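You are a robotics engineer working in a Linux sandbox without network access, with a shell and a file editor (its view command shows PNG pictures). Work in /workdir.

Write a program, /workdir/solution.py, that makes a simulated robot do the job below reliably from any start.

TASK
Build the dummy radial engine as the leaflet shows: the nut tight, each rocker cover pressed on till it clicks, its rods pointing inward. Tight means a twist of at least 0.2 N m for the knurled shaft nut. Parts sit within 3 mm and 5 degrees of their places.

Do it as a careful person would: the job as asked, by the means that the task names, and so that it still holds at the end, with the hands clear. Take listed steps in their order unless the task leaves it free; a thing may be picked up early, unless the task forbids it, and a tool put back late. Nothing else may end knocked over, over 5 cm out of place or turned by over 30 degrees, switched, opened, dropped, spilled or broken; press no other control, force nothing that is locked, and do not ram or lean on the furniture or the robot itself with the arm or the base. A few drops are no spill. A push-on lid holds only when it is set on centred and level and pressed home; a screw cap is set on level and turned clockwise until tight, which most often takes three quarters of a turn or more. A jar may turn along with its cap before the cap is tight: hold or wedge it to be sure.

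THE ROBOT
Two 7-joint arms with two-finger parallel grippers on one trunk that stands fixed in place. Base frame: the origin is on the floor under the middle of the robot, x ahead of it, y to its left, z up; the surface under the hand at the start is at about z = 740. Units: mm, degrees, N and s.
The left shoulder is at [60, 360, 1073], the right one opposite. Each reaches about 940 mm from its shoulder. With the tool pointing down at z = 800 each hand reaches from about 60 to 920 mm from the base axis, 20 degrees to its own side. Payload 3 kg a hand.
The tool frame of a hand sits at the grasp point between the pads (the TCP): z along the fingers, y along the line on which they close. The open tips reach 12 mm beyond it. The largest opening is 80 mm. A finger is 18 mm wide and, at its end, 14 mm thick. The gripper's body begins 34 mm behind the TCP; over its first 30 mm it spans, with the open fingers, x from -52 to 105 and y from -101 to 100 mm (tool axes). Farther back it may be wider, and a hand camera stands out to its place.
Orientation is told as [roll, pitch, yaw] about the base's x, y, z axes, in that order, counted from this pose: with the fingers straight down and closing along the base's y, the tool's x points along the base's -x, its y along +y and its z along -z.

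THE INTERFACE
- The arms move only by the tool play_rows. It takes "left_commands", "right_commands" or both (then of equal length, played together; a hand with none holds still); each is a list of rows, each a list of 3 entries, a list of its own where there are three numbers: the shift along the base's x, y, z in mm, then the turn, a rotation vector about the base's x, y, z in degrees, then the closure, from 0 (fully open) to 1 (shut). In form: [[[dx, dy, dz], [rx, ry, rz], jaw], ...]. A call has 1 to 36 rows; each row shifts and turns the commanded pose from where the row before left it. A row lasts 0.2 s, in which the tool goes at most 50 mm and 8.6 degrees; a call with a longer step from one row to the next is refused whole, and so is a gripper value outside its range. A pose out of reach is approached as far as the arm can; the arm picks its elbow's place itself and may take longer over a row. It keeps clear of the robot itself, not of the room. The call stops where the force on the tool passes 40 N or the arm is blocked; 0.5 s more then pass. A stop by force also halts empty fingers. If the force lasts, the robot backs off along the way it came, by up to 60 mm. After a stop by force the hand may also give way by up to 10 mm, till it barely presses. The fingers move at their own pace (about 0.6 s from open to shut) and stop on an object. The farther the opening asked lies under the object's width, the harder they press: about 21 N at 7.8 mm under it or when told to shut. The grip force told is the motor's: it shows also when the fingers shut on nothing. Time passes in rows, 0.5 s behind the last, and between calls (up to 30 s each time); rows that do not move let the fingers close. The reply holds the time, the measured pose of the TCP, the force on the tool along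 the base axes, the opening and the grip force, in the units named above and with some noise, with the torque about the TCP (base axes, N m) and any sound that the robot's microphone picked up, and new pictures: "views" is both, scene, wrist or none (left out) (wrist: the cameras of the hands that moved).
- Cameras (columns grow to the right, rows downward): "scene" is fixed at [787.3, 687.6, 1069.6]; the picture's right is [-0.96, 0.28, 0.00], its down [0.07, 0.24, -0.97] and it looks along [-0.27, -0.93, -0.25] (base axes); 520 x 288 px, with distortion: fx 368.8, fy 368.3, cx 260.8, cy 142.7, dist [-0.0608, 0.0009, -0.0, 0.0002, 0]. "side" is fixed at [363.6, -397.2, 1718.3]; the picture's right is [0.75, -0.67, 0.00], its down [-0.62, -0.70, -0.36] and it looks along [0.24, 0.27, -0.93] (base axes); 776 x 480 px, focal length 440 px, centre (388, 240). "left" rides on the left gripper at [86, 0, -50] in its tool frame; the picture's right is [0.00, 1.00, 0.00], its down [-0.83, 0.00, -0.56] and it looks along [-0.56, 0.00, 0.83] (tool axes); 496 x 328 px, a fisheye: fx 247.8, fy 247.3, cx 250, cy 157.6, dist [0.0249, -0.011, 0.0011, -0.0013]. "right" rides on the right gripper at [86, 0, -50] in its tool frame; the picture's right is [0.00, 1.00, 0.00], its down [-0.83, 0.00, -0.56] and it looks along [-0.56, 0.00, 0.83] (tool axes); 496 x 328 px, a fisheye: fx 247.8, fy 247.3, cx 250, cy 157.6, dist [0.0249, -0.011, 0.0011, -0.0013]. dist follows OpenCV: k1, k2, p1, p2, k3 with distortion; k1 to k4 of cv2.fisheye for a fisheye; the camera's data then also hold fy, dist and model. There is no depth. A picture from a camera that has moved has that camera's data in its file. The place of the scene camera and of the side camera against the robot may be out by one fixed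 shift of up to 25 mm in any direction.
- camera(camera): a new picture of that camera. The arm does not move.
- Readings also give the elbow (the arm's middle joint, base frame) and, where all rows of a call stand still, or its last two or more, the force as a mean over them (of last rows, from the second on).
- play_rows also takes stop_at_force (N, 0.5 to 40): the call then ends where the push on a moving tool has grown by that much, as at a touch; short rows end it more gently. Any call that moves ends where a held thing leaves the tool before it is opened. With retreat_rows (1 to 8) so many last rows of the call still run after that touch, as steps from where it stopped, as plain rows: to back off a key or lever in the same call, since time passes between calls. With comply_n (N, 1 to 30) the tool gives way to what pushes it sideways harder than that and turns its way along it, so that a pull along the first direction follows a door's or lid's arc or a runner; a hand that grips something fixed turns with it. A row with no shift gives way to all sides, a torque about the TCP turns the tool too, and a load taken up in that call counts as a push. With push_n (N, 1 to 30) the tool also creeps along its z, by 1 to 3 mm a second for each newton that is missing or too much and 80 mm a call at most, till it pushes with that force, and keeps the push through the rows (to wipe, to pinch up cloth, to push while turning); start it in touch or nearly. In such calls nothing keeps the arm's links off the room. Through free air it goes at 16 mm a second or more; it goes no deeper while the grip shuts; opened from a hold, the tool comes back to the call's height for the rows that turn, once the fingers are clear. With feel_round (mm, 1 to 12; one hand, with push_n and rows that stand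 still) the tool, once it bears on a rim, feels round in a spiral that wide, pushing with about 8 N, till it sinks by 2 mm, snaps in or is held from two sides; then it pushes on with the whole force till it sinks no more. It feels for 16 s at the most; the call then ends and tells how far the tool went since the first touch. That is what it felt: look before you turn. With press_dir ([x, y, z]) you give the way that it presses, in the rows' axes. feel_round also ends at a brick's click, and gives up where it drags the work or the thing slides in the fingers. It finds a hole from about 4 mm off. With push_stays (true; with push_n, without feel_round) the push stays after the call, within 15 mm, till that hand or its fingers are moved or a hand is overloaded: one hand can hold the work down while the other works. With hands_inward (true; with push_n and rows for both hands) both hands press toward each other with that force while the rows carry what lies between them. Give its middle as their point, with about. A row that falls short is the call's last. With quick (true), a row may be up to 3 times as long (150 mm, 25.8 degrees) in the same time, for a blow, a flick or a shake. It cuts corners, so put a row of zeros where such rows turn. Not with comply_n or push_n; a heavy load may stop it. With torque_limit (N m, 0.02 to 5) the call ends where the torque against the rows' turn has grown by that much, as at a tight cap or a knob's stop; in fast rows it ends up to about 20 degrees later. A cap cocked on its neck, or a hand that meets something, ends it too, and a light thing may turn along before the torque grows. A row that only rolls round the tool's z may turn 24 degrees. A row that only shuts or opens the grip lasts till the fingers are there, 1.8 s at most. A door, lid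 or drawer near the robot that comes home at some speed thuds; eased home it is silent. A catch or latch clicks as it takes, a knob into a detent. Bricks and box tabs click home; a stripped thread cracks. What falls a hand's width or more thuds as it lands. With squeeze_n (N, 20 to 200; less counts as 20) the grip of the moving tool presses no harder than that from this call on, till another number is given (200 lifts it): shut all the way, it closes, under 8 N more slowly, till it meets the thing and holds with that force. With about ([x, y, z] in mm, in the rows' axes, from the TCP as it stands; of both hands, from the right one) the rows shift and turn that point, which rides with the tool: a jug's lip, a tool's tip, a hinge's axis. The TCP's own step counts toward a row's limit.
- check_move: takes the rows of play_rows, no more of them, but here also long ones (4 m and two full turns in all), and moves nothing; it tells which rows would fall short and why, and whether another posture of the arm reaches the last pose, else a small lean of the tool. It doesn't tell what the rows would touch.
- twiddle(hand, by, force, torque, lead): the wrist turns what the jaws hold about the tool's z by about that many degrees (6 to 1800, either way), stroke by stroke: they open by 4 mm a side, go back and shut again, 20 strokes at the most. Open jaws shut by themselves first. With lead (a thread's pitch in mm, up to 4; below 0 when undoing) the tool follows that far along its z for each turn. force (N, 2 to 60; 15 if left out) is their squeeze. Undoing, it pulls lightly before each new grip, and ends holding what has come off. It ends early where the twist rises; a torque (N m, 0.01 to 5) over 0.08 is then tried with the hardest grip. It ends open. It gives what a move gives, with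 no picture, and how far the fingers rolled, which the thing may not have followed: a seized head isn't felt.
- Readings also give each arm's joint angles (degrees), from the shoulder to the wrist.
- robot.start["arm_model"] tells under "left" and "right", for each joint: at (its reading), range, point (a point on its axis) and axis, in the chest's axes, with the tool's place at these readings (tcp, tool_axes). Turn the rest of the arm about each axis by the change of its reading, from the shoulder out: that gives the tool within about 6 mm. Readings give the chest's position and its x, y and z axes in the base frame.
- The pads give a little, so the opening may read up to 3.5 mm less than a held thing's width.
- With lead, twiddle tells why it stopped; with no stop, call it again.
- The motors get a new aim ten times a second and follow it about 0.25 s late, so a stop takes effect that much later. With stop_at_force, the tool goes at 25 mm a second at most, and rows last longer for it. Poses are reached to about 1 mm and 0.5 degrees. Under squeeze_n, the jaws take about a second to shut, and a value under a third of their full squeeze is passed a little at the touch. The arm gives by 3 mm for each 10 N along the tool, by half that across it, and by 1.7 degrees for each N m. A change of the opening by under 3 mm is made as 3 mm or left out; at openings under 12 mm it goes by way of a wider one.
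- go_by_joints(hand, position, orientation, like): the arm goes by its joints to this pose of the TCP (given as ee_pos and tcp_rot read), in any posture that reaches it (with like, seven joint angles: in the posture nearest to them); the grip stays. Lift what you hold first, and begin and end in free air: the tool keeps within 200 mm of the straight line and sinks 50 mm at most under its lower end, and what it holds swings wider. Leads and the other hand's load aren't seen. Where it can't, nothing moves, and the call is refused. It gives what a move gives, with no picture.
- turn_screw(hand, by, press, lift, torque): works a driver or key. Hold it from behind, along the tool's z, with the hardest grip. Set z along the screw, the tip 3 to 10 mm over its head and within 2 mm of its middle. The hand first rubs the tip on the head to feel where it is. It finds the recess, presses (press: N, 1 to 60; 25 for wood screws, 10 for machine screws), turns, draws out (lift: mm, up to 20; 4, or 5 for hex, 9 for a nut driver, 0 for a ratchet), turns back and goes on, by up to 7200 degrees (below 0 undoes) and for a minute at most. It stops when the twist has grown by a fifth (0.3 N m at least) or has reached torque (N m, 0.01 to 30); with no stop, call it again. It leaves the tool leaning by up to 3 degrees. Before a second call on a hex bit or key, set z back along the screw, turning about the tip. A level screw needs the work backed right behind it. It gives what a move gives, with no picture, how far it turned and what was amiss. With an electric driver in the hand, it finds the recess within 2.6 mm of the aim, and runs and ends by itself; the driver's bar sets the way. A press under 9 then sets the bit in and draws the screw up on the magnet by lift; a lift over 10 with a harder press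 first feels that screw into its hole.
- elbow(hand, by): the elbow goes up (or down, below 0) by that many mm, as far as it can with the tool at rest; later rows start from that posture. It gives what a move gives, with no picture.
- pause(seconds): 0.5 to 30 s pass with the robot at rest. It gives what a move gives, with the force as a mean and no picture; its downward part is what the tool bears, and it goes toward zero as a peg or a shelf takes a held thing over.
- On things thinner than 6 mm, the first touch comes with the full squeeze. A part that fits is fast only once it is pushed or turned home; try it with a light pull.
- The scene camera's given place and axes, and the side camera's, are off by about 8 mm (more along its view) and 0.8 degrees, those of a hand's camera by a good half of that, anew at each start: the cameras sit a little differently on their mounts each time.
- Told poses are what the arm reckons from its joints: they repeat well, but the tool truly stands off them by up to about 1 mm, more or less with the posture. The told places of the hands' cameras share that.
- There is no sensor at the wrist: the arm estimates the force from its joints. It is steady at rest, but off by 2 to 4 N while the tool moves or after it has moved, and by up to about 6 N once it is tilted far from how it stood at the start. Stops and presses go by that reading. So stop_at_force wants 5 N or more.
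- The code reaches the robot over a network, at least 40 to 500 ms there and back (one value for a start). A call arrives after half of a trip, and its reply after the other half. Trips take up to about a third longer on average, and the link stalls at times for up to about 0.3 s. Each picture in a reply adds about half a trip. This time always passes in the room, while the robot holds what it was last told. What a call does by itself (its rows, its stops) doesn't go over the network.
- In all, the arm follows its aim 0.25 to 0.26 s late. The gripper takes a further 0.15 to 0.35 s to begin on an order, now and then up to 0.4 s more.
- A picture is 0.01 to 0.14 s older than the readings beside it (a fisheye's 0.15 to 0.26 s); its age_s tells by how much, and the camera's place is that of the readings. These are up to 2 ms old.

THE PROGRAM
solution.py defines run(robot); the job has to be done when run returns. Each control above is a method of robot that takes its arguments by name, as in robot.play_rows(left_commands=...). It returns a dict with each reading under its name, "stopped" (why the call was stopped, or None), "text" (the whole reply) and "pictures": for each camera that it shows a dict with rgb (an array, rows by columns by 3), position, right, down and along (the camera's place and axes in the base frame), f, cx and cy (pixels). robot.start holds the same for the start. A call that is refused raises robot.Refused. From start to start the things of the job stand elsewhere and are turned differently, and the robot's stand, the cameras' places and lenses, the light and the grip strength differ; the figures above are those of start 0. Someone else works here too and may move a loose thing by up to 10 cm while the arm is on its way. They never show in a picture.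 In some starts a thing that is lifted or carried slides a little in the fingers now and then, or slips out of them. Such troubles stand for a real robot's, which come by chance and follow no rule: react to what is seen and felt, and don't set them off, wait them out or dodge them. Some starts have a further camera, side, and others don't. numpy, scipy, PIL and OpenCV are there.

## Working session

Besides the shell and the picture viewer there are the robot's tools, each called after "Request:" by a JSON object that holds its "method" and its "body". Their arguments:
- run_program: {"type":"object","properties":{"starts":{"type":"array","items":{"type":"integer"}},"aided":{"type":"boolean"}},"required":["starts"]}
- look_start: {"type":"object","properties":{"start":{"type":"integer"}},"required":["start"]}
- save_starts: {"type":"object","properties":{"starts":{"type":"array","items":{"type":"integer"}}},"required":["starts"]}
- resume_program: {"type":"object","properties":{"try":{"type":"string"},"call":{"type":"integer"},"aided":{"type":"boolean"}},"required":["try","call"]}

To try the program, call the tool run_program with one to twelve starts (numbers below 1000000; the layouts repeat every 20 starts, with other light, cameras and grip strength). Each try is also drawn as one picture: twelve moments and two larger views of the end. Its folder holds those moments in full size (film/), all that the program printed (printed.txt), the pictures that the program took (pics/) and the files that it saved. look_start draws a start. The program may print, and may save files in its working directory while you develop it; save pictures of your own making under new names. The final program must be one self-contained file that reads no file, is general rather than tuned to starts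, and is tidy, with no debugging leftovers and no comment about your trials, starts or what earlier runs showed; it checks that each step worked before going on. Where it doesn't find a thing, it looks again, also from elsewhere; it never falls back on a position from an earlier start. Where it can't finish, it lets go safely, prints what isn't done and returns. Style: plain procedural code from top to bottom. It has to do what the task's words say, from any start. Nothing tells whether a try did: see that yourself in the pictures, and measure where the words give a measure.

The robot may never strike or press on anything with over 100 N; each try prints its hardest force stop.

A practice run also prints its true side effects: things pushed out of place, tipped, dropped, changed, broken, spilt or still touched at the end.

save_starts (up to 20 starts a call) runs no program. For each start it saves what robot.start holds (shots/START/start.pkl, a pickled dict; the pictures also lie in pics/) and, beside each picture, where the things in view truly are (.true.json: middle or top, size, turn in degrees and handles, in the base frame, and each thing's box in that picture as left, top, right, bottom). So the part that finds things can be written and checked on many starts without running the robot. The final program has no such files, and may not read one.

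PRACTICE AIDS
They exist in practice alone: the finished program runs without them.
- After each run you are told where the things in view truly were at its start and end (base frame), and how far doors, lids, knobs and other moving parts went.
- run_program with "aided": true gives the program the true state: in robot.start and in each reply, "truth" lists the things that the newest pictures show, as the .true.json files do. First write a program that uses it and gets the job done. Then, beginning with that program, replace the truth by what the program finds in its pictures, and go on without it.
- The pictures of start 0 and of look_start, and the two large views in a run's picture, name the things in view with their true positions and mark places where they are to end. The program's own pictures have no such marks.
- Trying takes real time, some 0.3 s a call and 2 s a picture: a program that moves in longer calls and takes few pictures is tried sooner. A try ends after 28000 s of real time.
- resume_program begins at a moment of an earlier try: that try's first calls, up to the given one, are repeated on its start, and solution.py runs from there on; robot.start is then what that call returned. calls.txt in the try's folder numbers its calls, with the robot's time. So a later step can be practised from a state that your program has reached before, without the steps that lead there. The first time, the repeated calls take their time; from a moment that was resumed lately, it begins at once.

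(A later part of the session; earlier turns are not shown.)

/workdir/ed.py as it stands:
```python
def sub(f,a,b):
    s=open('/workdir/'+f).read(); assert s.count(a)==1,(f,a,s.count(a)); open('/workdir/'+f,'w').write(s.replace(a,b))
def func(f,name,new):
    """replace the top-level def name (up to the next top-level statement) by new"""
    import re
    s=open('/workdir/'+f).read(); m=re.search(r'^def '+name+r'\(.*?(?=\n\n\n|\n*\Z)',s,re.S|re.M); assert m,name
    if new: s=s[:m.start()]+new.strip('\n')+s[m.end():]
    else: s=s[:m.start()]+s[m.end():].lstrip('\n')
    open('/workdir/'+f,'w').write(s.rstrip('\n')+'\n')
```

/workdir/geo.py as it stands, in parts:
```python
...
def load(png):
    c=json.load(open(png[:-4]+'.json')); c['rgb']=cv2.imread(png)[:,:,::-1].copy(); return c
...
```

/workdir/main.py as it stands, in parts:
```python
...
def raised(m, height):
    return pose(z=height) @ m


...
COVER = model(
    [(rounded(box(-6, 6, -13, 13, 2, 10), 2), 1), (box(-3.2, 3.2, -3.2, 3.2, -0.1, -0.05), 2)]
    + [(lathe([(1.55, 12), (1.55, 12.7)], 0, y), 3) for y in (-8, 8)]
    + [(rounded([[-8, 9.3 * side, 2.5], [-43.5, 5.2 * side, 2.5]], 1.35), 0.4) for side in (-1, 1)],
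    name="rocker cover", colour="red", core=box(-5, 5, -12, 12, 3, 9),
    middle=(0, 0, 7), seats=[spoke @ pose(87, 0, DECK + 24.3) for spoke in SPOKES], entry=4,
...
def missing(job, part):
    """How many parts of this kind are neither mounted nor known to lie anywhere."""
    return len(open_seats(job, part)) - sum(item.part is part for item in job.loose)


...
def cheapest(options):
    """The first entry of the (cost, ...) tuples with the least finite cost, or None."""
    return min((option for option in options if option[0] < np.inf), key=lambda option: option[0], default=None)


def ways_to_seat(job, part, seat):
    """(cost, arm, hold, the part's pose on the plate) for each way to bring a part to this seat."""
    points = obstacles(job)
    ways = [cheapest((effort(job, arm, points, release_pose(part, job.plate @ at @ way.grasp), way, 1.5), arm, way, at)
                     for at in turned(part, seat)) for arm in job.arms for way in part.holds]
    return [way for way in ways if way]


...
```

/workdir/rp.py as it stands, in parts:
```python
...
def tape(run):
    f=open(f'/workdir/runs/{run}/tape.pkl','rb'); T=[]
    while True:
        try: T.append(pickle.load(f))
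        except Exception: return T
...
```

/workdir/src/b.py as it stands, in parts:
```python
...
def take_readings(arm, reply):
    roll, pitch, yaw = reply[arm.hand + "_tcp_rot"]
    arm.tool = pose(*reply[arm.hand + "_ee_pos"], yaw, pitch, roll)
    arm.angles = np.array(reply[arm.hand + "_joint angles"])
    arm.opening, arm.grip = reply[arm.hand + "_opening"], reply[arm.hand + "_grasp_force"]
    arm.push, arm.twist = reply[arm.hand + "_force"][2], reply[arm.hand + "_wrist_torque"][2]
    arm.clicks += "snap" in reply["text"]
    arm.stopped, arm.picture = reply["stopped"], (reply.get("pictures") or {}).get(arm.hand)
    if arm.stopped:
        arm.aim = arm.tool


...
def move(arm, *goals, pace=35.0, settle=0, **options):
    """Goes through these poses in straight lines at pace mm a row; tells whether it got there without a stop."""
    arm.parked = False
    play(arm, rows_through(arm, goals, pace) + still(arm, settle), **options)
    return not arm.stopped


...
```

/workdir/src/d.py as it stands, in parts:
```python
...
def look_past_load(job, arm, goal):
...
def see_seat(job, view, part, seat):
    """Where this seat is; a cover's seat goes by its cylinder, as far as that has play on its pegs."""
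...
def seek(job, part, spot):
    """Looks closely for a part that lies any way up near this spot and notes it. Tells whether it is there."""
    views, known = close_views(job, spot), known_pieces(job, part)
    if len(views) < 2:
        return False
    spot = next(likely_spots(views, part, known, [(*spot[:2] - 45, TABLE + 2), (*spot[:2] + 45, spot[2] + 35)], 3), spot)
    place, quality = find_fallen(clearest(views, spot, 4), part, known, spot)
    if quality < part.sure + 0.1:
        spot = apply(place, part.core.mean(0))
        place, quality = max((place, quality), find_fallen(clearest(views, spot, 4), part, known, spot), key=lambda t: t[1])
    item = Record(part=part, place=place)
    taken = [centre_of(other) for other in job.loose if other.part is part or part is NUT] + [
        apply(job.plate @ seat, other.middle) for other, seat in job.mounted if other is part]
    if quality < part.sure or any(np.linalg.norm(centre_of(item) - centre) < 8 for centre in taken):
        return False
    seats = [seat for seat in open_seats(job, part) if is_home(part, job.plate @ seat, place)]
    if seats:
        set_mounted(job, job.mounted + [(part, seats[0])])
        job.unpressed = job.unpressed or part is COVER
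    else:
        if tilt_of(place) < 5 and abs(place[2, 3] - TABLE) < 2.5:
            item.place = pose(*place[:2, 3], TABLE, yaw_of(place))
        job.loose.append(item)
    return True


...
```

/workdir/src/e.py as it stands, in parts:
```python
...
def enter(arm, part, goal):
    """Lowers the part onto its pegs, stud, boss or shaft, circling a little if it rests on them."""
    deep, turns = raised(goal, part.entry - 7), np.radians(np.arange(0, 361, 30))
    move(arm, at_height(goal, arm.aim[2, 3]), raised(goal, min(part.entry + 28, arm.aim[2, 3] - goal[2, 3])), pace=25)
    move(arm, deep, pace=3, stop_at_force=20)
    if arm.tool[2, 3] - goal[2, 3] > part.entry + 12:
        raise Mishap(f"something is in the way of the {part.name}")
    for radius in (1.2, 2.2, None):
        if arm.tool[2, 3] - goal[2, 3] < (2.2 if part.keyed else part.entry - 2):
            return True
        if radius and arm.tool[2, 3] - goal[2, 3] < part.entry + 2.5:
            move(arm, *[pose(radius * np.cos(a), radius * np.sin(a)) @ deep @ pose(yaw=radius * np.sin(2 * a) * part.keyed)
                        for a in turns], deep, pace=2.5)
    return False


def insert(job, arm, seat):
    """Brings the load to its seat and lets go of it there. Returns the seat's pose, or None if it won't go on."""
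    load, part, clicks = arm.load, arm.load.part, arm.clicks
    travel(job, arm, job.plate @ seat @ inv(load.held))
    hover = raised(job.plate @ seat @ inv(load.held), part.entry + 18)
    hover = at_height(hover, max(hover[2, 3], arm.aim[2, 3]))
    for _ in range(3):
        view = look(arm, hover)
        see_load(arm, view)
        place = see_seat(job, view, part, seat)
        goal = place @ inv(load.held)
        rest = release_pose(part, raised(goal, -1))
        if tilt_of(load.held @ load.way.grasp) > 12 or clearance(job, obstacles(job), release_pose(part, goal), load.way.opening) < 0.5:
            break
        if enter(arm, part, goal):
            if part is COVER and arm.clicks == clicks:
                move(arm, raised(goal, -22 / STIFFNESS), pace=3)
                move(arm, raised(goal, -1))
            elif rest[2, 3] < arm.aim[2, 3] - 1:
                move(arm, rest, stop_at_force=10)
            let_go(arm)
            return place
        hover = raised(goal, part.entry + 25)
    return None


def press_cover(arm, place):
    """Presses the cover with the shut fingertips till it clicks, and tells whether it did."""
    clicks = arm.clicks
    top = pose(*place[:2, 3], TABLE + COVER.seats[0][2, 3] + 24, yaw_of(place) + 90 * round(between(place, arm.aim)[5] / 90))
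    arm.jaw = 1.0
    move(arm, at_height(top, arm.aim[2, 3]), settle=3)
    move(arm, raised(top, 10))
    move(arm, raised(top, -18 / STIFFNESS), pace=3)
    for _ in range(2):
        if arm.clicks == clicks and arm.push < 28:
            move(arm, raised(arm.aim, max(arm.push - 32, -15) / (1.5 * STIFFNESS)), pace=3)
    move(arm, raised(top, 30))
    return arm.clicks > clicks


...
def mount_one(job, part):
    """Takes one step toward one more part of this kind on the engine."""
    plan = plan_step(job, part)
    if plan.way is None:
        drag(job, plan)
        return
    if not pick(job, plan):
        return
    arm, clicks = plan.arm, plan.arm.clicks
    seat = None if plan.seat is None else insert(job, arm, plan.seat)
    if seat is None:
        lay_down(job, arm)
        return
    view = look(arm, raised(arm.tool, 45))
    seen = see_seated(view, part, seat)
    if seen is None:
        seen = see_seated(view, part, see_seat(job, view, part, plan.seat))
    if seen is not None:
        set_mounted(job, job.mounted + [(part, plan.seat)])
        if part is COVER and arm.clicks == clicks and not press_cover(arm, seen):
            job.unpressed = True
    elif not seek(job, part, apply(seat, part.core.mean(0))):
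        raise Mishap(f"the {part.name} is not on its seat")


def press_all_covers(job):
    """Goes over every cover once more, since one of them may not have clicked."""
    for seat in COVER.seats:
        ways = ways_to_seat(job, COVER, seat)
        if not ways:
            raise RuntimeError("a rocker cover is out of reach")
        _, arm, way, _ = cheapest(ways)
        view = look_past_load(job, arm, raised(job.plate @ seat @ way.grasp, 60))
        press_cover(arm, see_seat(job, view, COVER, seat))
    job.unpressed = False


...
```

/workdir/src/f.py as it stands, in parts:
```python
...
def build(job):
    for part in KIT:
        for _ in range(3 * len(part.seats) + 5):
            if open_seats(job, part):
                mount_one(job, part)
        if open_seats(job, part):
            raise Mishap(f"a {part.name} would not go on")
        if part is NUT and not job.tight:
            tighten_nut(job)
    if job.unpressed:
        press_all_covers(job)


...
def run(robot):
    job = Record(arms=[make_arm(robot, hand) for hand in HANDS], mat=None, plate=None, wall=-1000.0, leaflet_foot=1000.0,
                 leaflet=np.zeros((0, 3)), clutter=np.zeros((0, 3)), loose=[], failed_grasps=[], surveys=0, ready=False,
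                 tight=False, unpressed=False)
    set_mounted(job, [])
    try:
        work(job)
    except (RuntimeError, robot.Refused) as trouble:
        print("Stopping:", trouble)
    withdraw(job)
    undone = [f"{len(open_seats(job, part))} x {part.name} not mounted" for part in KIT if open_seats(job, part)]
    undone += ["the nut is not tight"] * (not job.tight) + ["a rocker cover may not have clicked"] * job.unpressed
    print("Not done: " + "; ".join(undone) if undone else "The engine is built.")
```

```bash
cd /workdir; for r in 023_start101 023_start104; do echo == $r; grep -n -B12 -A8 "heard: pop" runs/$r/log.txt | cut -c1-230 | grep -v "^[0-9]*-   fit"; done
```

```text
== 023_start101
674-#436 1011.9 r4 [504.1, -161.8, 947.2] [-0.2, 0.1, 179.9] op 80.1 0.0 F [0.4, -0.3, 0.7] T 0.05 PIC 
675-FALLEN rocker cover q 0.88 spot [492.61 -97.83 789.  ] at [492.84 -97.68 790.35] [   1.   -0. -167.] tilt 1
676-SEEK rocker cover [ 494.31 -102.01  790.3 ] True
677-PLAN rocker cover right hold 0 cost 0 w 30/44 tilt 1 from [492.85 -97.77 784.35] -167 seat -3
678-#437 1041.2 rJ [492.4, -97.3, 914.8] [-0.7, 0.1, 13.0] op 80.1 0.1 F [-0.1, 0.0, -0.2] T -0.09   [32, 7, -1, 136, -1, 38, 19]
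679-#438 1043.0 r5 [492.7, -97.6, 873.6] [-0.7, 0.1, 13.0] op 44.0 0.1 F [1.3, -0.2, 1.3] T 0.11 PIC 
681-#439 1044.2 r1 [492.5, -97.4, 844.0] [-0.7, 0.1, 13.0] op 44.0 0.0 F [-0.7, -1.0, 1.1] T -0.03  
682-#440 1047.4 r12 [492.6, -97.7, 797.8] [-0.7, 0.1, 13.0] op 44.0 0.1 F [1.1, 0.1, 1.8] T -0.02  
683-#441 1049.2 r2 [492.6, -97.8, 797.6] [-0.7, 0.1, 13.0] op 29.6 20.2 F [1.3, 0.2, 2.2] T -0.01  
684-   carry 85.0
685-#442 1050.6 r2 [492.7, -97.9, 824.8] [-0.7, 0.5, 13.0] op 29.8 20.0 F [3.5, 0.2, -9.4] T -0.2  
686:#443 1051.8 rJ [494.6, -101.7, 827.2] [0.0, 0.1, 14.8] op 29.6 19.7 F [1.2, -0.3, 1.1] T 0.11   heard: pop [32, 19, -2, 136, 1, 25, 15]
687-#444 1053.4 r4 [494.5, -102.0, 826.9] [-0.1, 0.1, 14.8] op 29.6 20.3 F [1.2, -0.1, -0.6] T 0.08 PIC 
692-FREE [426.    85.   755.11] [  0. -12.   0.] tilt 1 fall 1
693-   carry 95.0
694-#445 1057.7 r2 [494.4, -102.2, 835.4] [-0.1, 0.1, 14.8] op 29.6 19.9 F [1.2, 1.3, 1.4] T 0.0  
== 023_start104
635-#435 966.8 rJ [460.6, -63.6, 947.1] [0.1, 0.0, -180.0] op 80.0 0.1 F [-0.3, 0.8, -0.9] T -0.01   [38, 2, -2, 136, 0, 42, -144]
636-#436 969.0 r4 [460.6, -63.6, 947.1] [0.1, 0.1, 180.0] op 80.0 0.1 F [-0.4, 0.8, -0.9] T 0.0 PIC 
637-FALLEN rocker cover q 0.84 spot [446.39  -5.08 789.55] at [446.94  -4.62 790.17] [  0.  -2. 106.] tilt 2
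638-SEEK rocker cover [450.45  -4.06 790.3 ] True
639-PLAN rocker cover right hold 0 cost 0 w 30/44 tilt 2 from [446.84  -4.39 784.18] 106 seat -1
640-#437 998.4 rJ [447.2, -5.2, 915.2] [-0.2, 2.4, -73.7] op 80.0 0.1 F [-0.6, 0.9, -0.8] T -0.05   [64, 10, -22, 132, 10, 38, 109]
641-#438 1000.1 r5 [447.2, -5.1, 873.0] [-0.2, 2.4, -73.7] op 44.0 0.1 F [-2.2, 0.1, -2.9] T 0.02 PIC 
643-#439 1001.0 r1 [447.2, -5.4, 843.5] [-0.2, 2.4, -73.0] op 44.0 0.0 F [-0.1, 0.9, -0.8] T 0.04  
644-#440 1004.1 r12 [446.9, -5.4, 797.5] [-0.2, 2.4, -72.9] op 44.0 0.0 F [-0.3, 1.3, 0.0] T -0.01  
645-#441 1006.1 r2 [447.0, -5.5, 797.6] [-0.2, 2.4, -73.0] op 29.4 25.4 F [-0.2, 1.3, -0.2] T -0.01  
646-   carry 95.0
647:#442 1007.7 r3 [447.2, -5.3, 834.1] [-0.2, 2.4, -72.9] op 29.4 25.0 F [-0.6, -1.3, -0.8] T -0.07   heard: pop
648-#443 1009.1 rJ [450.9, -4.4, 835.1] [0.0, -0.1, -73.5] op 29.4 24.8 F [-0.8, -0.8, -1.2] T -0.03   [84, 26, -39, 130, 31, 33, 94]
649-#444 1010.5 r4 [450.8, -4.4, 835.0] [0.0, -0.1, -73.5] op 29.4 25.2 F [-0.9, -0.9, -1.2] T -0.02 PIC 
654-#445 1013.2 r2 [445.9, -4.7, 830.1] [-0.1, 0.4, -72.5] op 29.4 24.7 F [-1.5, 0.8, -1.6] T 0.01  
655-#446 1016.3 r12 [446.6, -5.1, 797.7] [-0.1, 0.1, -72.5] op 29.4 25.0 F [-3.4, -4.2, 6.2] T 0.05   heard: snap
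```

```bash
cd /workdir; for r in runs/028_* runs/030_*; do echo "== $r: $(grep -c 'heard: snap' $r/log.txt) snaps, $(grep -c 'heard: pop' $r/log.txt) pops; ENTER cover: $(grep 'ENTER rocker' $r/log.txt | awk '{printf "%s/%s ", $4, $6}')"; done; cat wrap.txt | head -120
```

```text
== runs/028_start131: 7 snaps, 0 pops; ENTER cover: True/-0.9 True/-0.3 True/-0.5 True/0.1 True/0.6 True/-0.5 True/0.6 
== runs/028_start135: 7 snaps, 0 pops; ENTER cover: True/1.1 True/0.6 True/0.8 True/-0.4 True/0.6 True/-0.8 True/0.6 
== runs/028_start139: 7 snaps, 0 pops; ENTER cover: True/-0.8 True/-1.0 True/-0.8 True/-1.0 True/0.3 True/0.1 True/-0.3 
== runs/028_start140: 7 snaps, 0 pops; ENTER cover: True/-0.5 True/0.0 True/-0.3 True/-0.1 True/0.9 True/0.5 True/0.9 
== runs/028_start141: 0 snaps, 0 pops; ENTER cover: 
== runs/028_start142: 7 snaps, 0 pops; ENTER cover: True/-0.6 True/-0.3 True/-0.5 True/-0.4 True/-0.4 True/1.6 True/0.4 
== runs/028_start143: 7 snaps, 0 pops; ENTER cover: True/-0.6 True/-0.7 True/-0.5 True/0.6 True/0.3 True/0.6 True/0.8 
== runs/028_start144: 7 snaps, 0 pops; ENTER cover: True/-0.2 True/0.2 True/-0.5 True/-0.4 True/0.9 True/-0.5 True/1.0 
== runs/030_start140: 7 snaps, 0 pops; ENTER cover: True/-0.2 False/5.1 True/-0.6 True/0.5 True/0.0 True/-0.1 True/0.8 True/-0.4 
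== runs/030_start141: 7 snaps, 0 pops; ENTER cover: True/-0.7 True/-0.6 True/-0.6 True/-0.2 True/-1.4 True/0.2 True/-1.1 
== runs/030_start145: 7 snaps, 0 pops; ENTER cover: True/-0.6 True/-0.6 True/-0.8 True/0.5 True/1.1 True/0.4 True/0.4 
== runs/030_start146: 7 snaps, 0 pops; ENTER cover: True/-0.4 True/-0.4 True/-1.1 True/-1.1 True/-0.9 True/1.0 True/0.4 
== runs/030_start147: 7 snaps, 1 pops; ENTER cover: True/-0.2 True/-0.3 False/2.7 True/2.0 True/0.7 True/-0.5 True/1.1 True/-0.6 
== runs/030_start148: 7 snaps, 0 pops; ENTER cover: True/-0.4 True/-0.8 True/1.1 True/-0.9 True/1.3 True/-0.6 True/-0.6 
== runs/030_start149: 7 snaps, 0 pops; ENTER cover: True/-0.8 True/-0.5 True/-0.7 True/-0.3 True/-0.4 True/0.6 True/0.5 
== runs/030_start150: 7 snaps, 0 pops; ENTER cover: True/-0.7 True/-1.0 True/-0.9 True/-0.8 True/-0.9 True/0.3 True/0.9 


_run = run


def run(robot):
    import os, pickle, sys, time, traceback
    np.set_printoptions(linewidth=250, suppress=True, precision=2)
    offline = type(robot).__name__ == "Taped"
    log = sys.stdout if offline else open("log.txt", "w", buffering=1)
    tape = open(os.devnull if offline else "tape.pkl", "wb")
    old = REPLAY_HERE
    G = globals()
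    state = dict(n=0, quiet=0, job=None)

    def say(*a):
        print(*a, file=log)

    class Proxy:
        Refused = robot.Refused
        start = old[0][2] if old else robot.start

        def __getattr__(self, name):
            def call(**kw):
                state["n"] += 1
                n = state["n"]
                try:
                    r = old[n][2] if n < len(old) else getattr(robot, name)(**kw)
                except robot.Refused as x:
                    say("REFUSED", name, kw.get("position"), kw.get("orientation"), x)
                    state["n"] -= 1
                    raise
                pickle.dump((name, kw, r), tape); tape.flush()
                h = kw.get("hand") or ("left" if "left_commands" in kw else "right")
                heard = [l for l in r["text"].split("\n") if l.startswith("heard")]
                say(f"#{n} {r['clock']} {h[0]}{'J' if name[0] == 'g' else len(kw.get(h + '_commands', []))}", r[h + "_ee_pos"], r[h + "_tcp_rot"], "op", r[h + "_opening"],
                    r[h + "_grasp_force"], "F", r[h + "_force"], "T", r[h + "_wrist_torque"][2], "PIC" if r.get("pictures") else "", "STOP " + r["stopped"] if r["stopped"] else "", *heard,
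                    *([np.round(r[h + "_joint angles"]).astype(int).tolist()] if name[0] == "g" else []))
                return r
            return call
    pickle.dump(("start", {}, Proxy.start), tape)

    def patch(name, after, quiet=0):
        f = G[name]
        def g(*a, **k):
            state["quiet"] += quiet
            try:
                r = f(*a, **k)
            finally:
                state["quiet"] -= quiet
            after(r, *a, **k)
            return r
        G[name] = g

    def on_fit(r, view, part, place, span, slack=None):
        if not state["quiet"]:
            say("   fit", getattr(part, "name", "engine"), "q %.2f" % r[1], between(np.eye(4), inv(place) @ r[0]), "at", r[0][:3, 3], "%.1f" % yaw_of(r[0]))
            if offline:
                robot.fits.append((state["n"], view, part, r[0], r[1], view.free.copy()))
    patch("fit", on_fit)
    patch("fit_lying", on_fit, 1)
    patch("see_seated", lambda r, view, part, place: say("   SEATED", part.name, r if r is None else between(np.eye(4), inv(place) @ r)))
    patch("find_fallen", lambda r, views, part, known, spot: (say("FALLEN", part.name, "q %.2f" % r[1], "spot", spot, "at", apply(r[0], part.core.mean(0)), Rotation.from_matrix(r[0][:3, :3]).as_euler("xyz", True).round(), "tilt %.0f" % tilt_of(r[0])), offline and robot.fits.append((state["n"], views[0], part, r[0], r[1], views[0].free))))
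    patch("seek", lambda r, job, part, spot: say("SEEK", part.name, spot, r))
    patch("swing_ends", lambda r, job, arm, *a: arm.load and say("   carry", r[1][2, 3] - TABLE))
    patch("free_place", lambda r, job, arm: say("FREE", r[:3, 3], Rotation.from_matrix(r[:3, :3]).as_euler("xyz", True).round(), "tilt %.0f" % tilt_of(r @ arm.load.held), "fall %.0f" % (apply(r @ arm.load.held, arm.load.part.cloud)[:, 2].min() - TABLE)))
    patch("find_parts", lambda r, *a: say("PARTS", [(i.part.name[:3], *i.place[:2, 3].round().astype(int).tolist(), round(yaw_of(i.place)), round(float(i.quality), 2), *([round(tilt_of(i.place))] if tilt_of(i.place) > 1 else [])) for i in r]), 1)
    patch("find_engine", lambda r, *a: say("ENGINE", r[0][:2, 3], round(yaw_of(r[0])), r[1]), 1)
    patch("fit_mount", lambda r, *a: say("MOUNT", between(np.eye(4), r[0]), r[1][:2, 3], round(yaw_of(r[1]), 1), "misfit %.2f" % r[2]))
    patch("read_room", lambda r, job, views: say("ROOM", job.mat.ravel(), job.wall, job.leaflet_foot, np.ptp(job.leaflet[job.leaflet[:, 2] == TABLE, 1]) if len(job.leaflet) else None, len(job.clutter)))
    def on_plan(r, job, part, *a):
        if r:
            say("PLAN", r.item.part.name, r.arm.hand, "hold", r.item.part.holds.index(r.way) if r.seat is not None else Rotation.from_matrix((r.start @ r.way.grasp)[:3, :3]).as_euler("xyz", True).round(), "cost %.0f w %.0f/%.0f" % (r.way.cost, r.way.width, r.way.opening), "tilt %.0f" % tilt_of(r.start), "from", r.start[:3, 3], round(yaw_of(r.start)),
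                "seat %d" % round(yaw_of(r.seat) / SLOT) if r.seat is not None else "RELAY")
    patch("plan_mounting", on_plan)
    patch("plan_fetching", on_plan)
    patch("plan_dragging", lambda r, *a: say("DRAG", r and (r.arm.hand, r.start[:3, 3], Rotation.from_matrix(r.start[:3, :3]).as_euler("xyz", True).round(), r.end[:3, 3])))
    patch("set_mounted", lambda r, job, m: (state.update(job=job), say("MOUNTED", len(m))))
    patch("enter", lambda r, arm, part, goal: say("ENTER", part.name, r, "height %.1f" % (arm.tool[2, 3] - goal[2, 3]), "err", between(goal, arm.tool)[[0, 1, 5]]))
    def shout(*a):
        say("SAY", *a)
        if not offline:
            sys.stdout.write(f"#{state['n']} " + " ".join(map(str, a)) + "\n")
    G["print"] = lambda *a, **k: __import__("builtins").print(*a, **k) if k else shout(*a)
    t = time.process_time()
    try:
        _run(Proxy())
    except Exception:
        if offline:
            raise
        shout(traceback.format_exc()[-600:])
    say("END cpu %.0f" % (time.process_time() - t))
```

```bash
cd /workdir; cat > /tmp/k.py <<'EOF'
import pickle
f=open('runs/030_start147/tape.pkl','rb'); n=0
while True:
    try: name,kw,r=pickle.load(f)
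    except EOFError: break
    if n in (447,450,451): print(n, list(r.keys()), repr(r.get('heard')), '\n', r['text'][-400:])
    n+=1
EOF
python3 /tmp/k.py; cat mk.py ed.py; awk 'length>120 {print FILENAME": "FNR": "length}' src/*.py | wc -l; awk 'length>125 {print FILENAME": "FNR": "length}' src/*.py
```

```text
447 ['stopped', 'text', 'clock', 'left_ee_pos', 'left_tcp_rot', 'left_force', 'left_wrist_torque', 'left_opening', 'left_grasp_force', 'left_joint angles', 'left_elbow', 'right_ee_pos', 'right_tcp_rot', 'right_force', 'right_wrist_torque', 'right_opening', 'right_grasp_force', 'right_joint angles', 'right_elbow', "right joints allow a turn about the tool's z of", 'chest position', 'chest axes', 'heard', 'stopped in row 12 (right hand)', 'pictures'] 'snap' 
 130.6, 31.6, 20.3, 93.5]
right_elbow: [228.0, -232.8, 1323.1]
right joints allow a turn about the tool's z of: [40.0, -360.0]
chest position: [0.2, -0.1, 1073.1]
chest axes: [[1.0, 0.0, 0.0], [0.0, 1.0, 0.0], [0.0, 0.0, 1.0]]
heard: snap
stopped in row 12 (right hand): the force on the tool changed by as much as was asked; the commanded pose now lies on the row's line, as far along as the tool got
450 ['stopped', 'text', 'clock', 'left_ee_pos', 'left_tcp_rot', 'left_force', 'left_mean force', 'left_wrist_torque', 'left_opening', 'left_grasp_force', 'left_joint angles', 'left_elbow', 'right_ee_pos', 'right_tcp_rot', 'right_force', 'right_mean force', 'right_wrist_torque', 'right_opening', 'right_grasp_force', 'right_joint angles', 'right_elbow', "right joints allow a turn about the tool's z of", 'chest position', 'chest axes', 'heard', 'pictures'] 'pop' 
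 .8]
right_mean force: [0.12, 0.51, -0.55]
right_wrist_torque: [0.12, 0.1, -0.01]
right_opening: 29.2
right_grasp_force: 31.3
right_joint angles: [38.4, 21.6, -2.9, 131.6, 30.2, 23.0, 95.4]
right_elbow: [214.0, -243.0, 1336.0]
right joints allow a turn about the tool's z of: [30.0, -360.0]
chest position: [0.2, -0.1, 1073.1]
chest axes: [[1.0, 0.0, 0.0], [0.0, 1.0, 0.0], [0.0, 0.0, 1.0]]
heard: pop
451 ['stopped', 'text', 'clock', 'left_ee_pos', 'left_tcp_rot', 'left_force', 'left_wrist_torque', 'left_opening', 'left_grasp_force', 'left_joint angles', 'left_elbow', 'right_ee_pos', 'right_tcp_rot', 'right_force', 'right_wrist_torque', 'right_opening', 'right_grasp_force', 'right_joint angles', 'right_elbow', "right joints allow a turn about the tool's z of", 'chest position', 'chest axes', 'pictures'] None 
 t: [-0.1, 12.2, -87.1]
right_force: [0.1, 0.5, -0.9]
right_wrist_torque: [0.11, 0.1, -0.02]
right_opening: 29.2
right_grasp_force: 31.1
right_joint angles: [38.4, 21.6, -2.9, 131.6, 30.2, 23.0, 95.4]
right_elbow: [214.0, -243.0, 1336.0]
right joints allow a turn about the tool's z of: [30.0, -360.0]
chest position: [0.2, -0.1, 1073.1]
chest axes: [[1.0, 0.0, 0.0], [0.0, 1.0, 0.0], [0.0, 0.0, 1.0]]
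"""mk.py [run_dir N] : dev solution (optionally replaying a tape up to call N); mk.py final: the plain program."""
import sys,off
src=open('main.py').read()
if sys.argv[1:]==['final']: open('solution.py','w').write(src); sys.exit()
rep='[]'
if sys.argv[1:] and sys.argv[1].endswith('.txt'): src+='\n\n'+open(sys.argv.pop(1)).read()
if len(sys.argv)>2: rep=f'(lambda f: [pickle.load(f) for _ in range({int(sys.argv[2])+1})])(open("/workdir/runs/{sys.argv[1]}/tape.pkl", "rb"))'
open('solution.py','w').write(src+open('wrap.txt').read().replace('REPLAY_HERE',rep))
def sub(f,a,b):
    s=open('/workdir/'+f).read(); assert s.count(a)==1,(f,a,s.count(a)); open('/workdir/'+f,'w').write(s.replace(a,b))
def func(f,name,new):
    """replace the top-level def name (up to the next top-level statement) by new"""
    import re
    s=open('/workdir/'+f).read(); m=re.search(r'^def '+name+r'\(.*?(?=\n\n\n|\n*\Z)',s,re.S|re.M); assert m,name
    if new: s=s[:m.start()]+new.strip('\n')+s[m.end():]
    else: s=s[:m.start()]+s[m.end():].lstrip('\n')
    open('/workdir/'+f,'w').write(s.rstrip('\n')+'\n')
30
src/a.py: 552: 126
src/a2.py: 49: 137
src/d.py: 40: 130
src/e.py: 53: 130
src/e.py: 91: 136
```

```bash
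cd /workdir; cp -r src src_030; cat > /tmp/e1.py <<'EOF'
import sys; sys.path.insert(0,'/workdir')
from ed import *
sub('src/b.py','''    arm.clicks += "snap" in reply["text"]
''','''    arm.clicks += reply.get("heard", "").count("snap") - reply.get("heard", "").count("pop")
''')
sub('src/e.py','''    deep, turns = raised(goal, part.entry - 7), np.radians(np.arange(0, 361, 30))
''','''    deep, turns, clicks = raised(goal, part.entry - 7), np.radians(np.arange(0, 361, 30)), arm.clicks
''')
sub('src/e.py','''        if arm.tool[2, 3] - goal[2, 3] < (2.2 if part.keyed else part.entry - 2):
''','''        if arm.clicks > clicks or arm.tool[2, 3] - goal[2, 3] < (2.2 if part.keyed else part.entry - 2):
''')
sub('src/e.py','''    load, part, clicks = arm.load, arm.load.part, arm.clicks
''','''    load, part, clicks = arm.load, arm.load.part, arm.clicks
''')
sub('src/e.py','''            if part is COVER and arm.clicks == clicks:
''','''            if part is COVER and arm.clicks <= clicks:
''')
sub('src/e.py','''    """Presses the cover with the shut fingertips till it clicks, and tells whether it did."""
''','''    """Presses the cover with the shut fingertips till it clicks."""
''')
sub('src/e.py','''    move(arm, raised(top, 30))
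    return arm.clicks > clicks
''','''    move(arm, raised(top, 30))
''')
sub('src/e.py','''        if part is COVER and arm.clicks == clicks and not press_cover(arm, seen):
            job.unpressed = True
''','''        if part is COVER and arm.clicks <= clicks:
            press_cover(arm, seen)
''')
func('src/e.py','press_all_covers','''
def unclicked(job):
    """How many of the mounted rocker covers have not been heard to click, or have popped off since."""
    return sum(part is COVER for part, _ in job.mounted) - sum(arm.clicks for arm in job.arms)


def press_all_covers(job):
    """Presses one cover after the other once more, as long as a click is missing."""
    for seat in COVER.seats:
        ways = ways_to_seat(job, COVER, seat) if unclicked(job) > 0 else []
        if ways:
            _, arm, way, _ = cheapest(ways)
            view = look_past_load(job, arm, raised(job.plate @ seat @ way.grasp, 60))
            press_cover(arm, see_seat(job, view, COVER, seat))
'''.replace("cheapest(ways)","cheapest(ways)"))
sub('src/d.py','''        job.unpressed = job.unpressed or part is COVER
''','')
sub('src/f.py','''    if job.unpressed:
        press_all_covers(job)
''','''    press_all_covers(job)
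''')
sub('src/f.py','''                 tight=False, unpressed=False)''','''                 tight=False)''')
sub('src/f.py','''["a rocker cover may not have clicked"] * job.unpressed''','''[f"{unclicked(job)} x rocker cover not heard to click"] * (unclicked(job) > 0)''')
EOF
python3 /tmp/e1.py; grep -n unpressed src/*.py; awk 'length>120 {print FILENAME":"FNR": "length": "$0}' src/*.py
```

```text
src/a.py:149: 124:     whole.update({name: np.vstack([apply(at, getattr(part, name)) for part, at in members]) for name in ("point", "cloud")})
src/a.py:363: 122:     """For each edge sample: its rates along its normal, its offset, its edge's strength, its weight, and if it agrees."""
src/a.py:414: 121: GRID = np.stack(np.meshgrid(np.arange(150, 1000, CELL), np.arange(-750, 750, CELL), [TABLE], indexing="ij"), -1)[:, :, 0]
src/a.py:495: 123:     return np.vstack([np.zeros((0, 3))] + [GRID[tuple(patch[(patch % 2 == 0).all(1)].T)] + (0, 0, 48) for patch in things])
src/a.py:504: 124:             "blue hole": hole & (cv2.erode(yellow, disc(13)) < 0), "grey hole": hole & (cv2.erode(yellow, disc(13)) < 0.12)}
src/a.py:519: 122:                 spot, right, down = on_level(view, patch.mean(0)[::-1] + [(0, 0), (1, 0), (0, 1)], floor + part.middle[2])
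src/a.py:552: 126:     place, quality = max((fit(view, engine, rim, (3, 3, 0, 0, 0, 180), (2, 2, 2, 0, 0, 2)) for view, rim in zip(views, rims)),
src/a2.py:19: 123:         votes, total, count = votes + weight * sample(evidence(view, part, known), uv), total + weight * seen, count + seen
src/a2.py:27: 124:             spot = np.average(points, axis=0, weights=solid ** 2 * (np.linalg.norm(points - spot, axis=1) < radius) + 1e-12)
src/a2.py:44: 125:                 keep = keep[np.searchsorted(np.cumsum(part.weight[keep]), np.arange(0.5, 64) / 64 * part.weight[keep].sum())]
src/a2.py:49: 137:             score += sample(haze, uv[:64] + move).reshape(len(shifts), -1) @ expected + 0.15 * sample(view.body, uv[128:] + move).mean(1)
src/b.py:17: 122:     return np.linalg.norm(np.maximum(np.maximum(boxes[:, ::2] - near, near - boxes[:, 1::2]), 0), axis=-1).min(initial=50)
src/b.py:83: 122:     if angles is None or (np.minimum(angles - arm.limits[0], arm.limits[1] - angles) < [10, 10, 10, 5, 10, 10, 10]).any():
src/c.py:61: 121:     return cheapest((effort(job, arm, points, place @ way.grasp, way), place) for place in turned(item.part, item.place))
src/c.py:84: 122:     """The costs and the hand's poses over the table for the leans at which it may let go; an upright part costs least."""
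src/c.py:120: 123:                 cost = lean.cost + abs(aside) / 3 + rise / 2 + 30 * met[2] + width / 5 + part.keyed * max(slant - 5, 0) / 2
src/c.py:123: 125:                 ways += [Record(grasp=inv(item.place) @ tool, width=width, opening=min(width + spare, 80), cost=cost + extra)
src/c.py:188: 121:                     if tilt_of(item.place) > 8 or any(way_to_take(job, taker, item, way) for _, taker, way, _ in onward):
src/d.py:27: 121:         inner, outer = (middle + 130, middle + 310) if arm.side > 0 else (middle - 90, max(middle - 250, job.wall + 160))
src/d.py:40: 130:         yield from look_from_first(job, arm, [pose(*toward / np.linalg.norm(toward) * back) @ wish for back in range(0, 120, 20)])
src/d.py:86: 123:     return nudge(x[:6]), plate @ pose(x[6], x[7], 0, x[8]), np.abs(result.fun[9:]).sum() / sum(m[4].sum() for m in matches)
src/d.py:185: 121:     spot = next(likely_spots(views, part, known, [(*spot[:2] - 45, TABLE + 2), (*spot[:2] + 45, spot[2] + 35)], 3), spot)
src/d.py:189: 124:         place, quality = max((place, quality), find_fallen(clearest(views, spot, 4), part, known, spot), key=lambda t: t[1])
src/e.py:53: 130:     place, quality = fit(view, load.part, start, np.take((2.5, 1.5, 1, 0, 0, 0), axes), np.take((1, 1, 0.5, 0.3, 0.5, 0.5), axes))
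src/e.py:74: 123:             move(arm, *[pose(radius * np.cos(a), radius * np.sin(a)) @ deep @ pose(yaw=radius * np.sin(2 * a) * part.keyed)
src/e.py:91: 136:         if tilt_of(load.held @ load.way.grasp) > 12 or clearance(job, obstacles(job), release_pose(part, goal), load.way.opening) < 0.5:
src/e.py:108: 125:     top = pose(*place[:2, 3], TABLE + COVER.seats[0][2, 3] + 24, yaw_of(place) + 90 * round(between(place, arm.aim)[5] / 90))
src/e.py:135: 123:     """The next thing to move: what has fallen over or on the engine, else a part of this kind, else what is in its way."""
src/f.py:4: 121:     """Finds the room and the engine, measures the cameras' places on it, and with these finds the parts and the room."""
src/f.py:81: 121:     job = Record(arms=[make_arm(robot, hand) for hand in HANDS], mat=None, plate=None, wall=-1000.0, leaflet_foot=1000.0,
src/f.py:91: 137:     undone += ["the nut is not tight"] * (not job.tight) + [f"{unclicked(job)} x rocker cover not heard to click"] * (unclicked(job) > 0)
```

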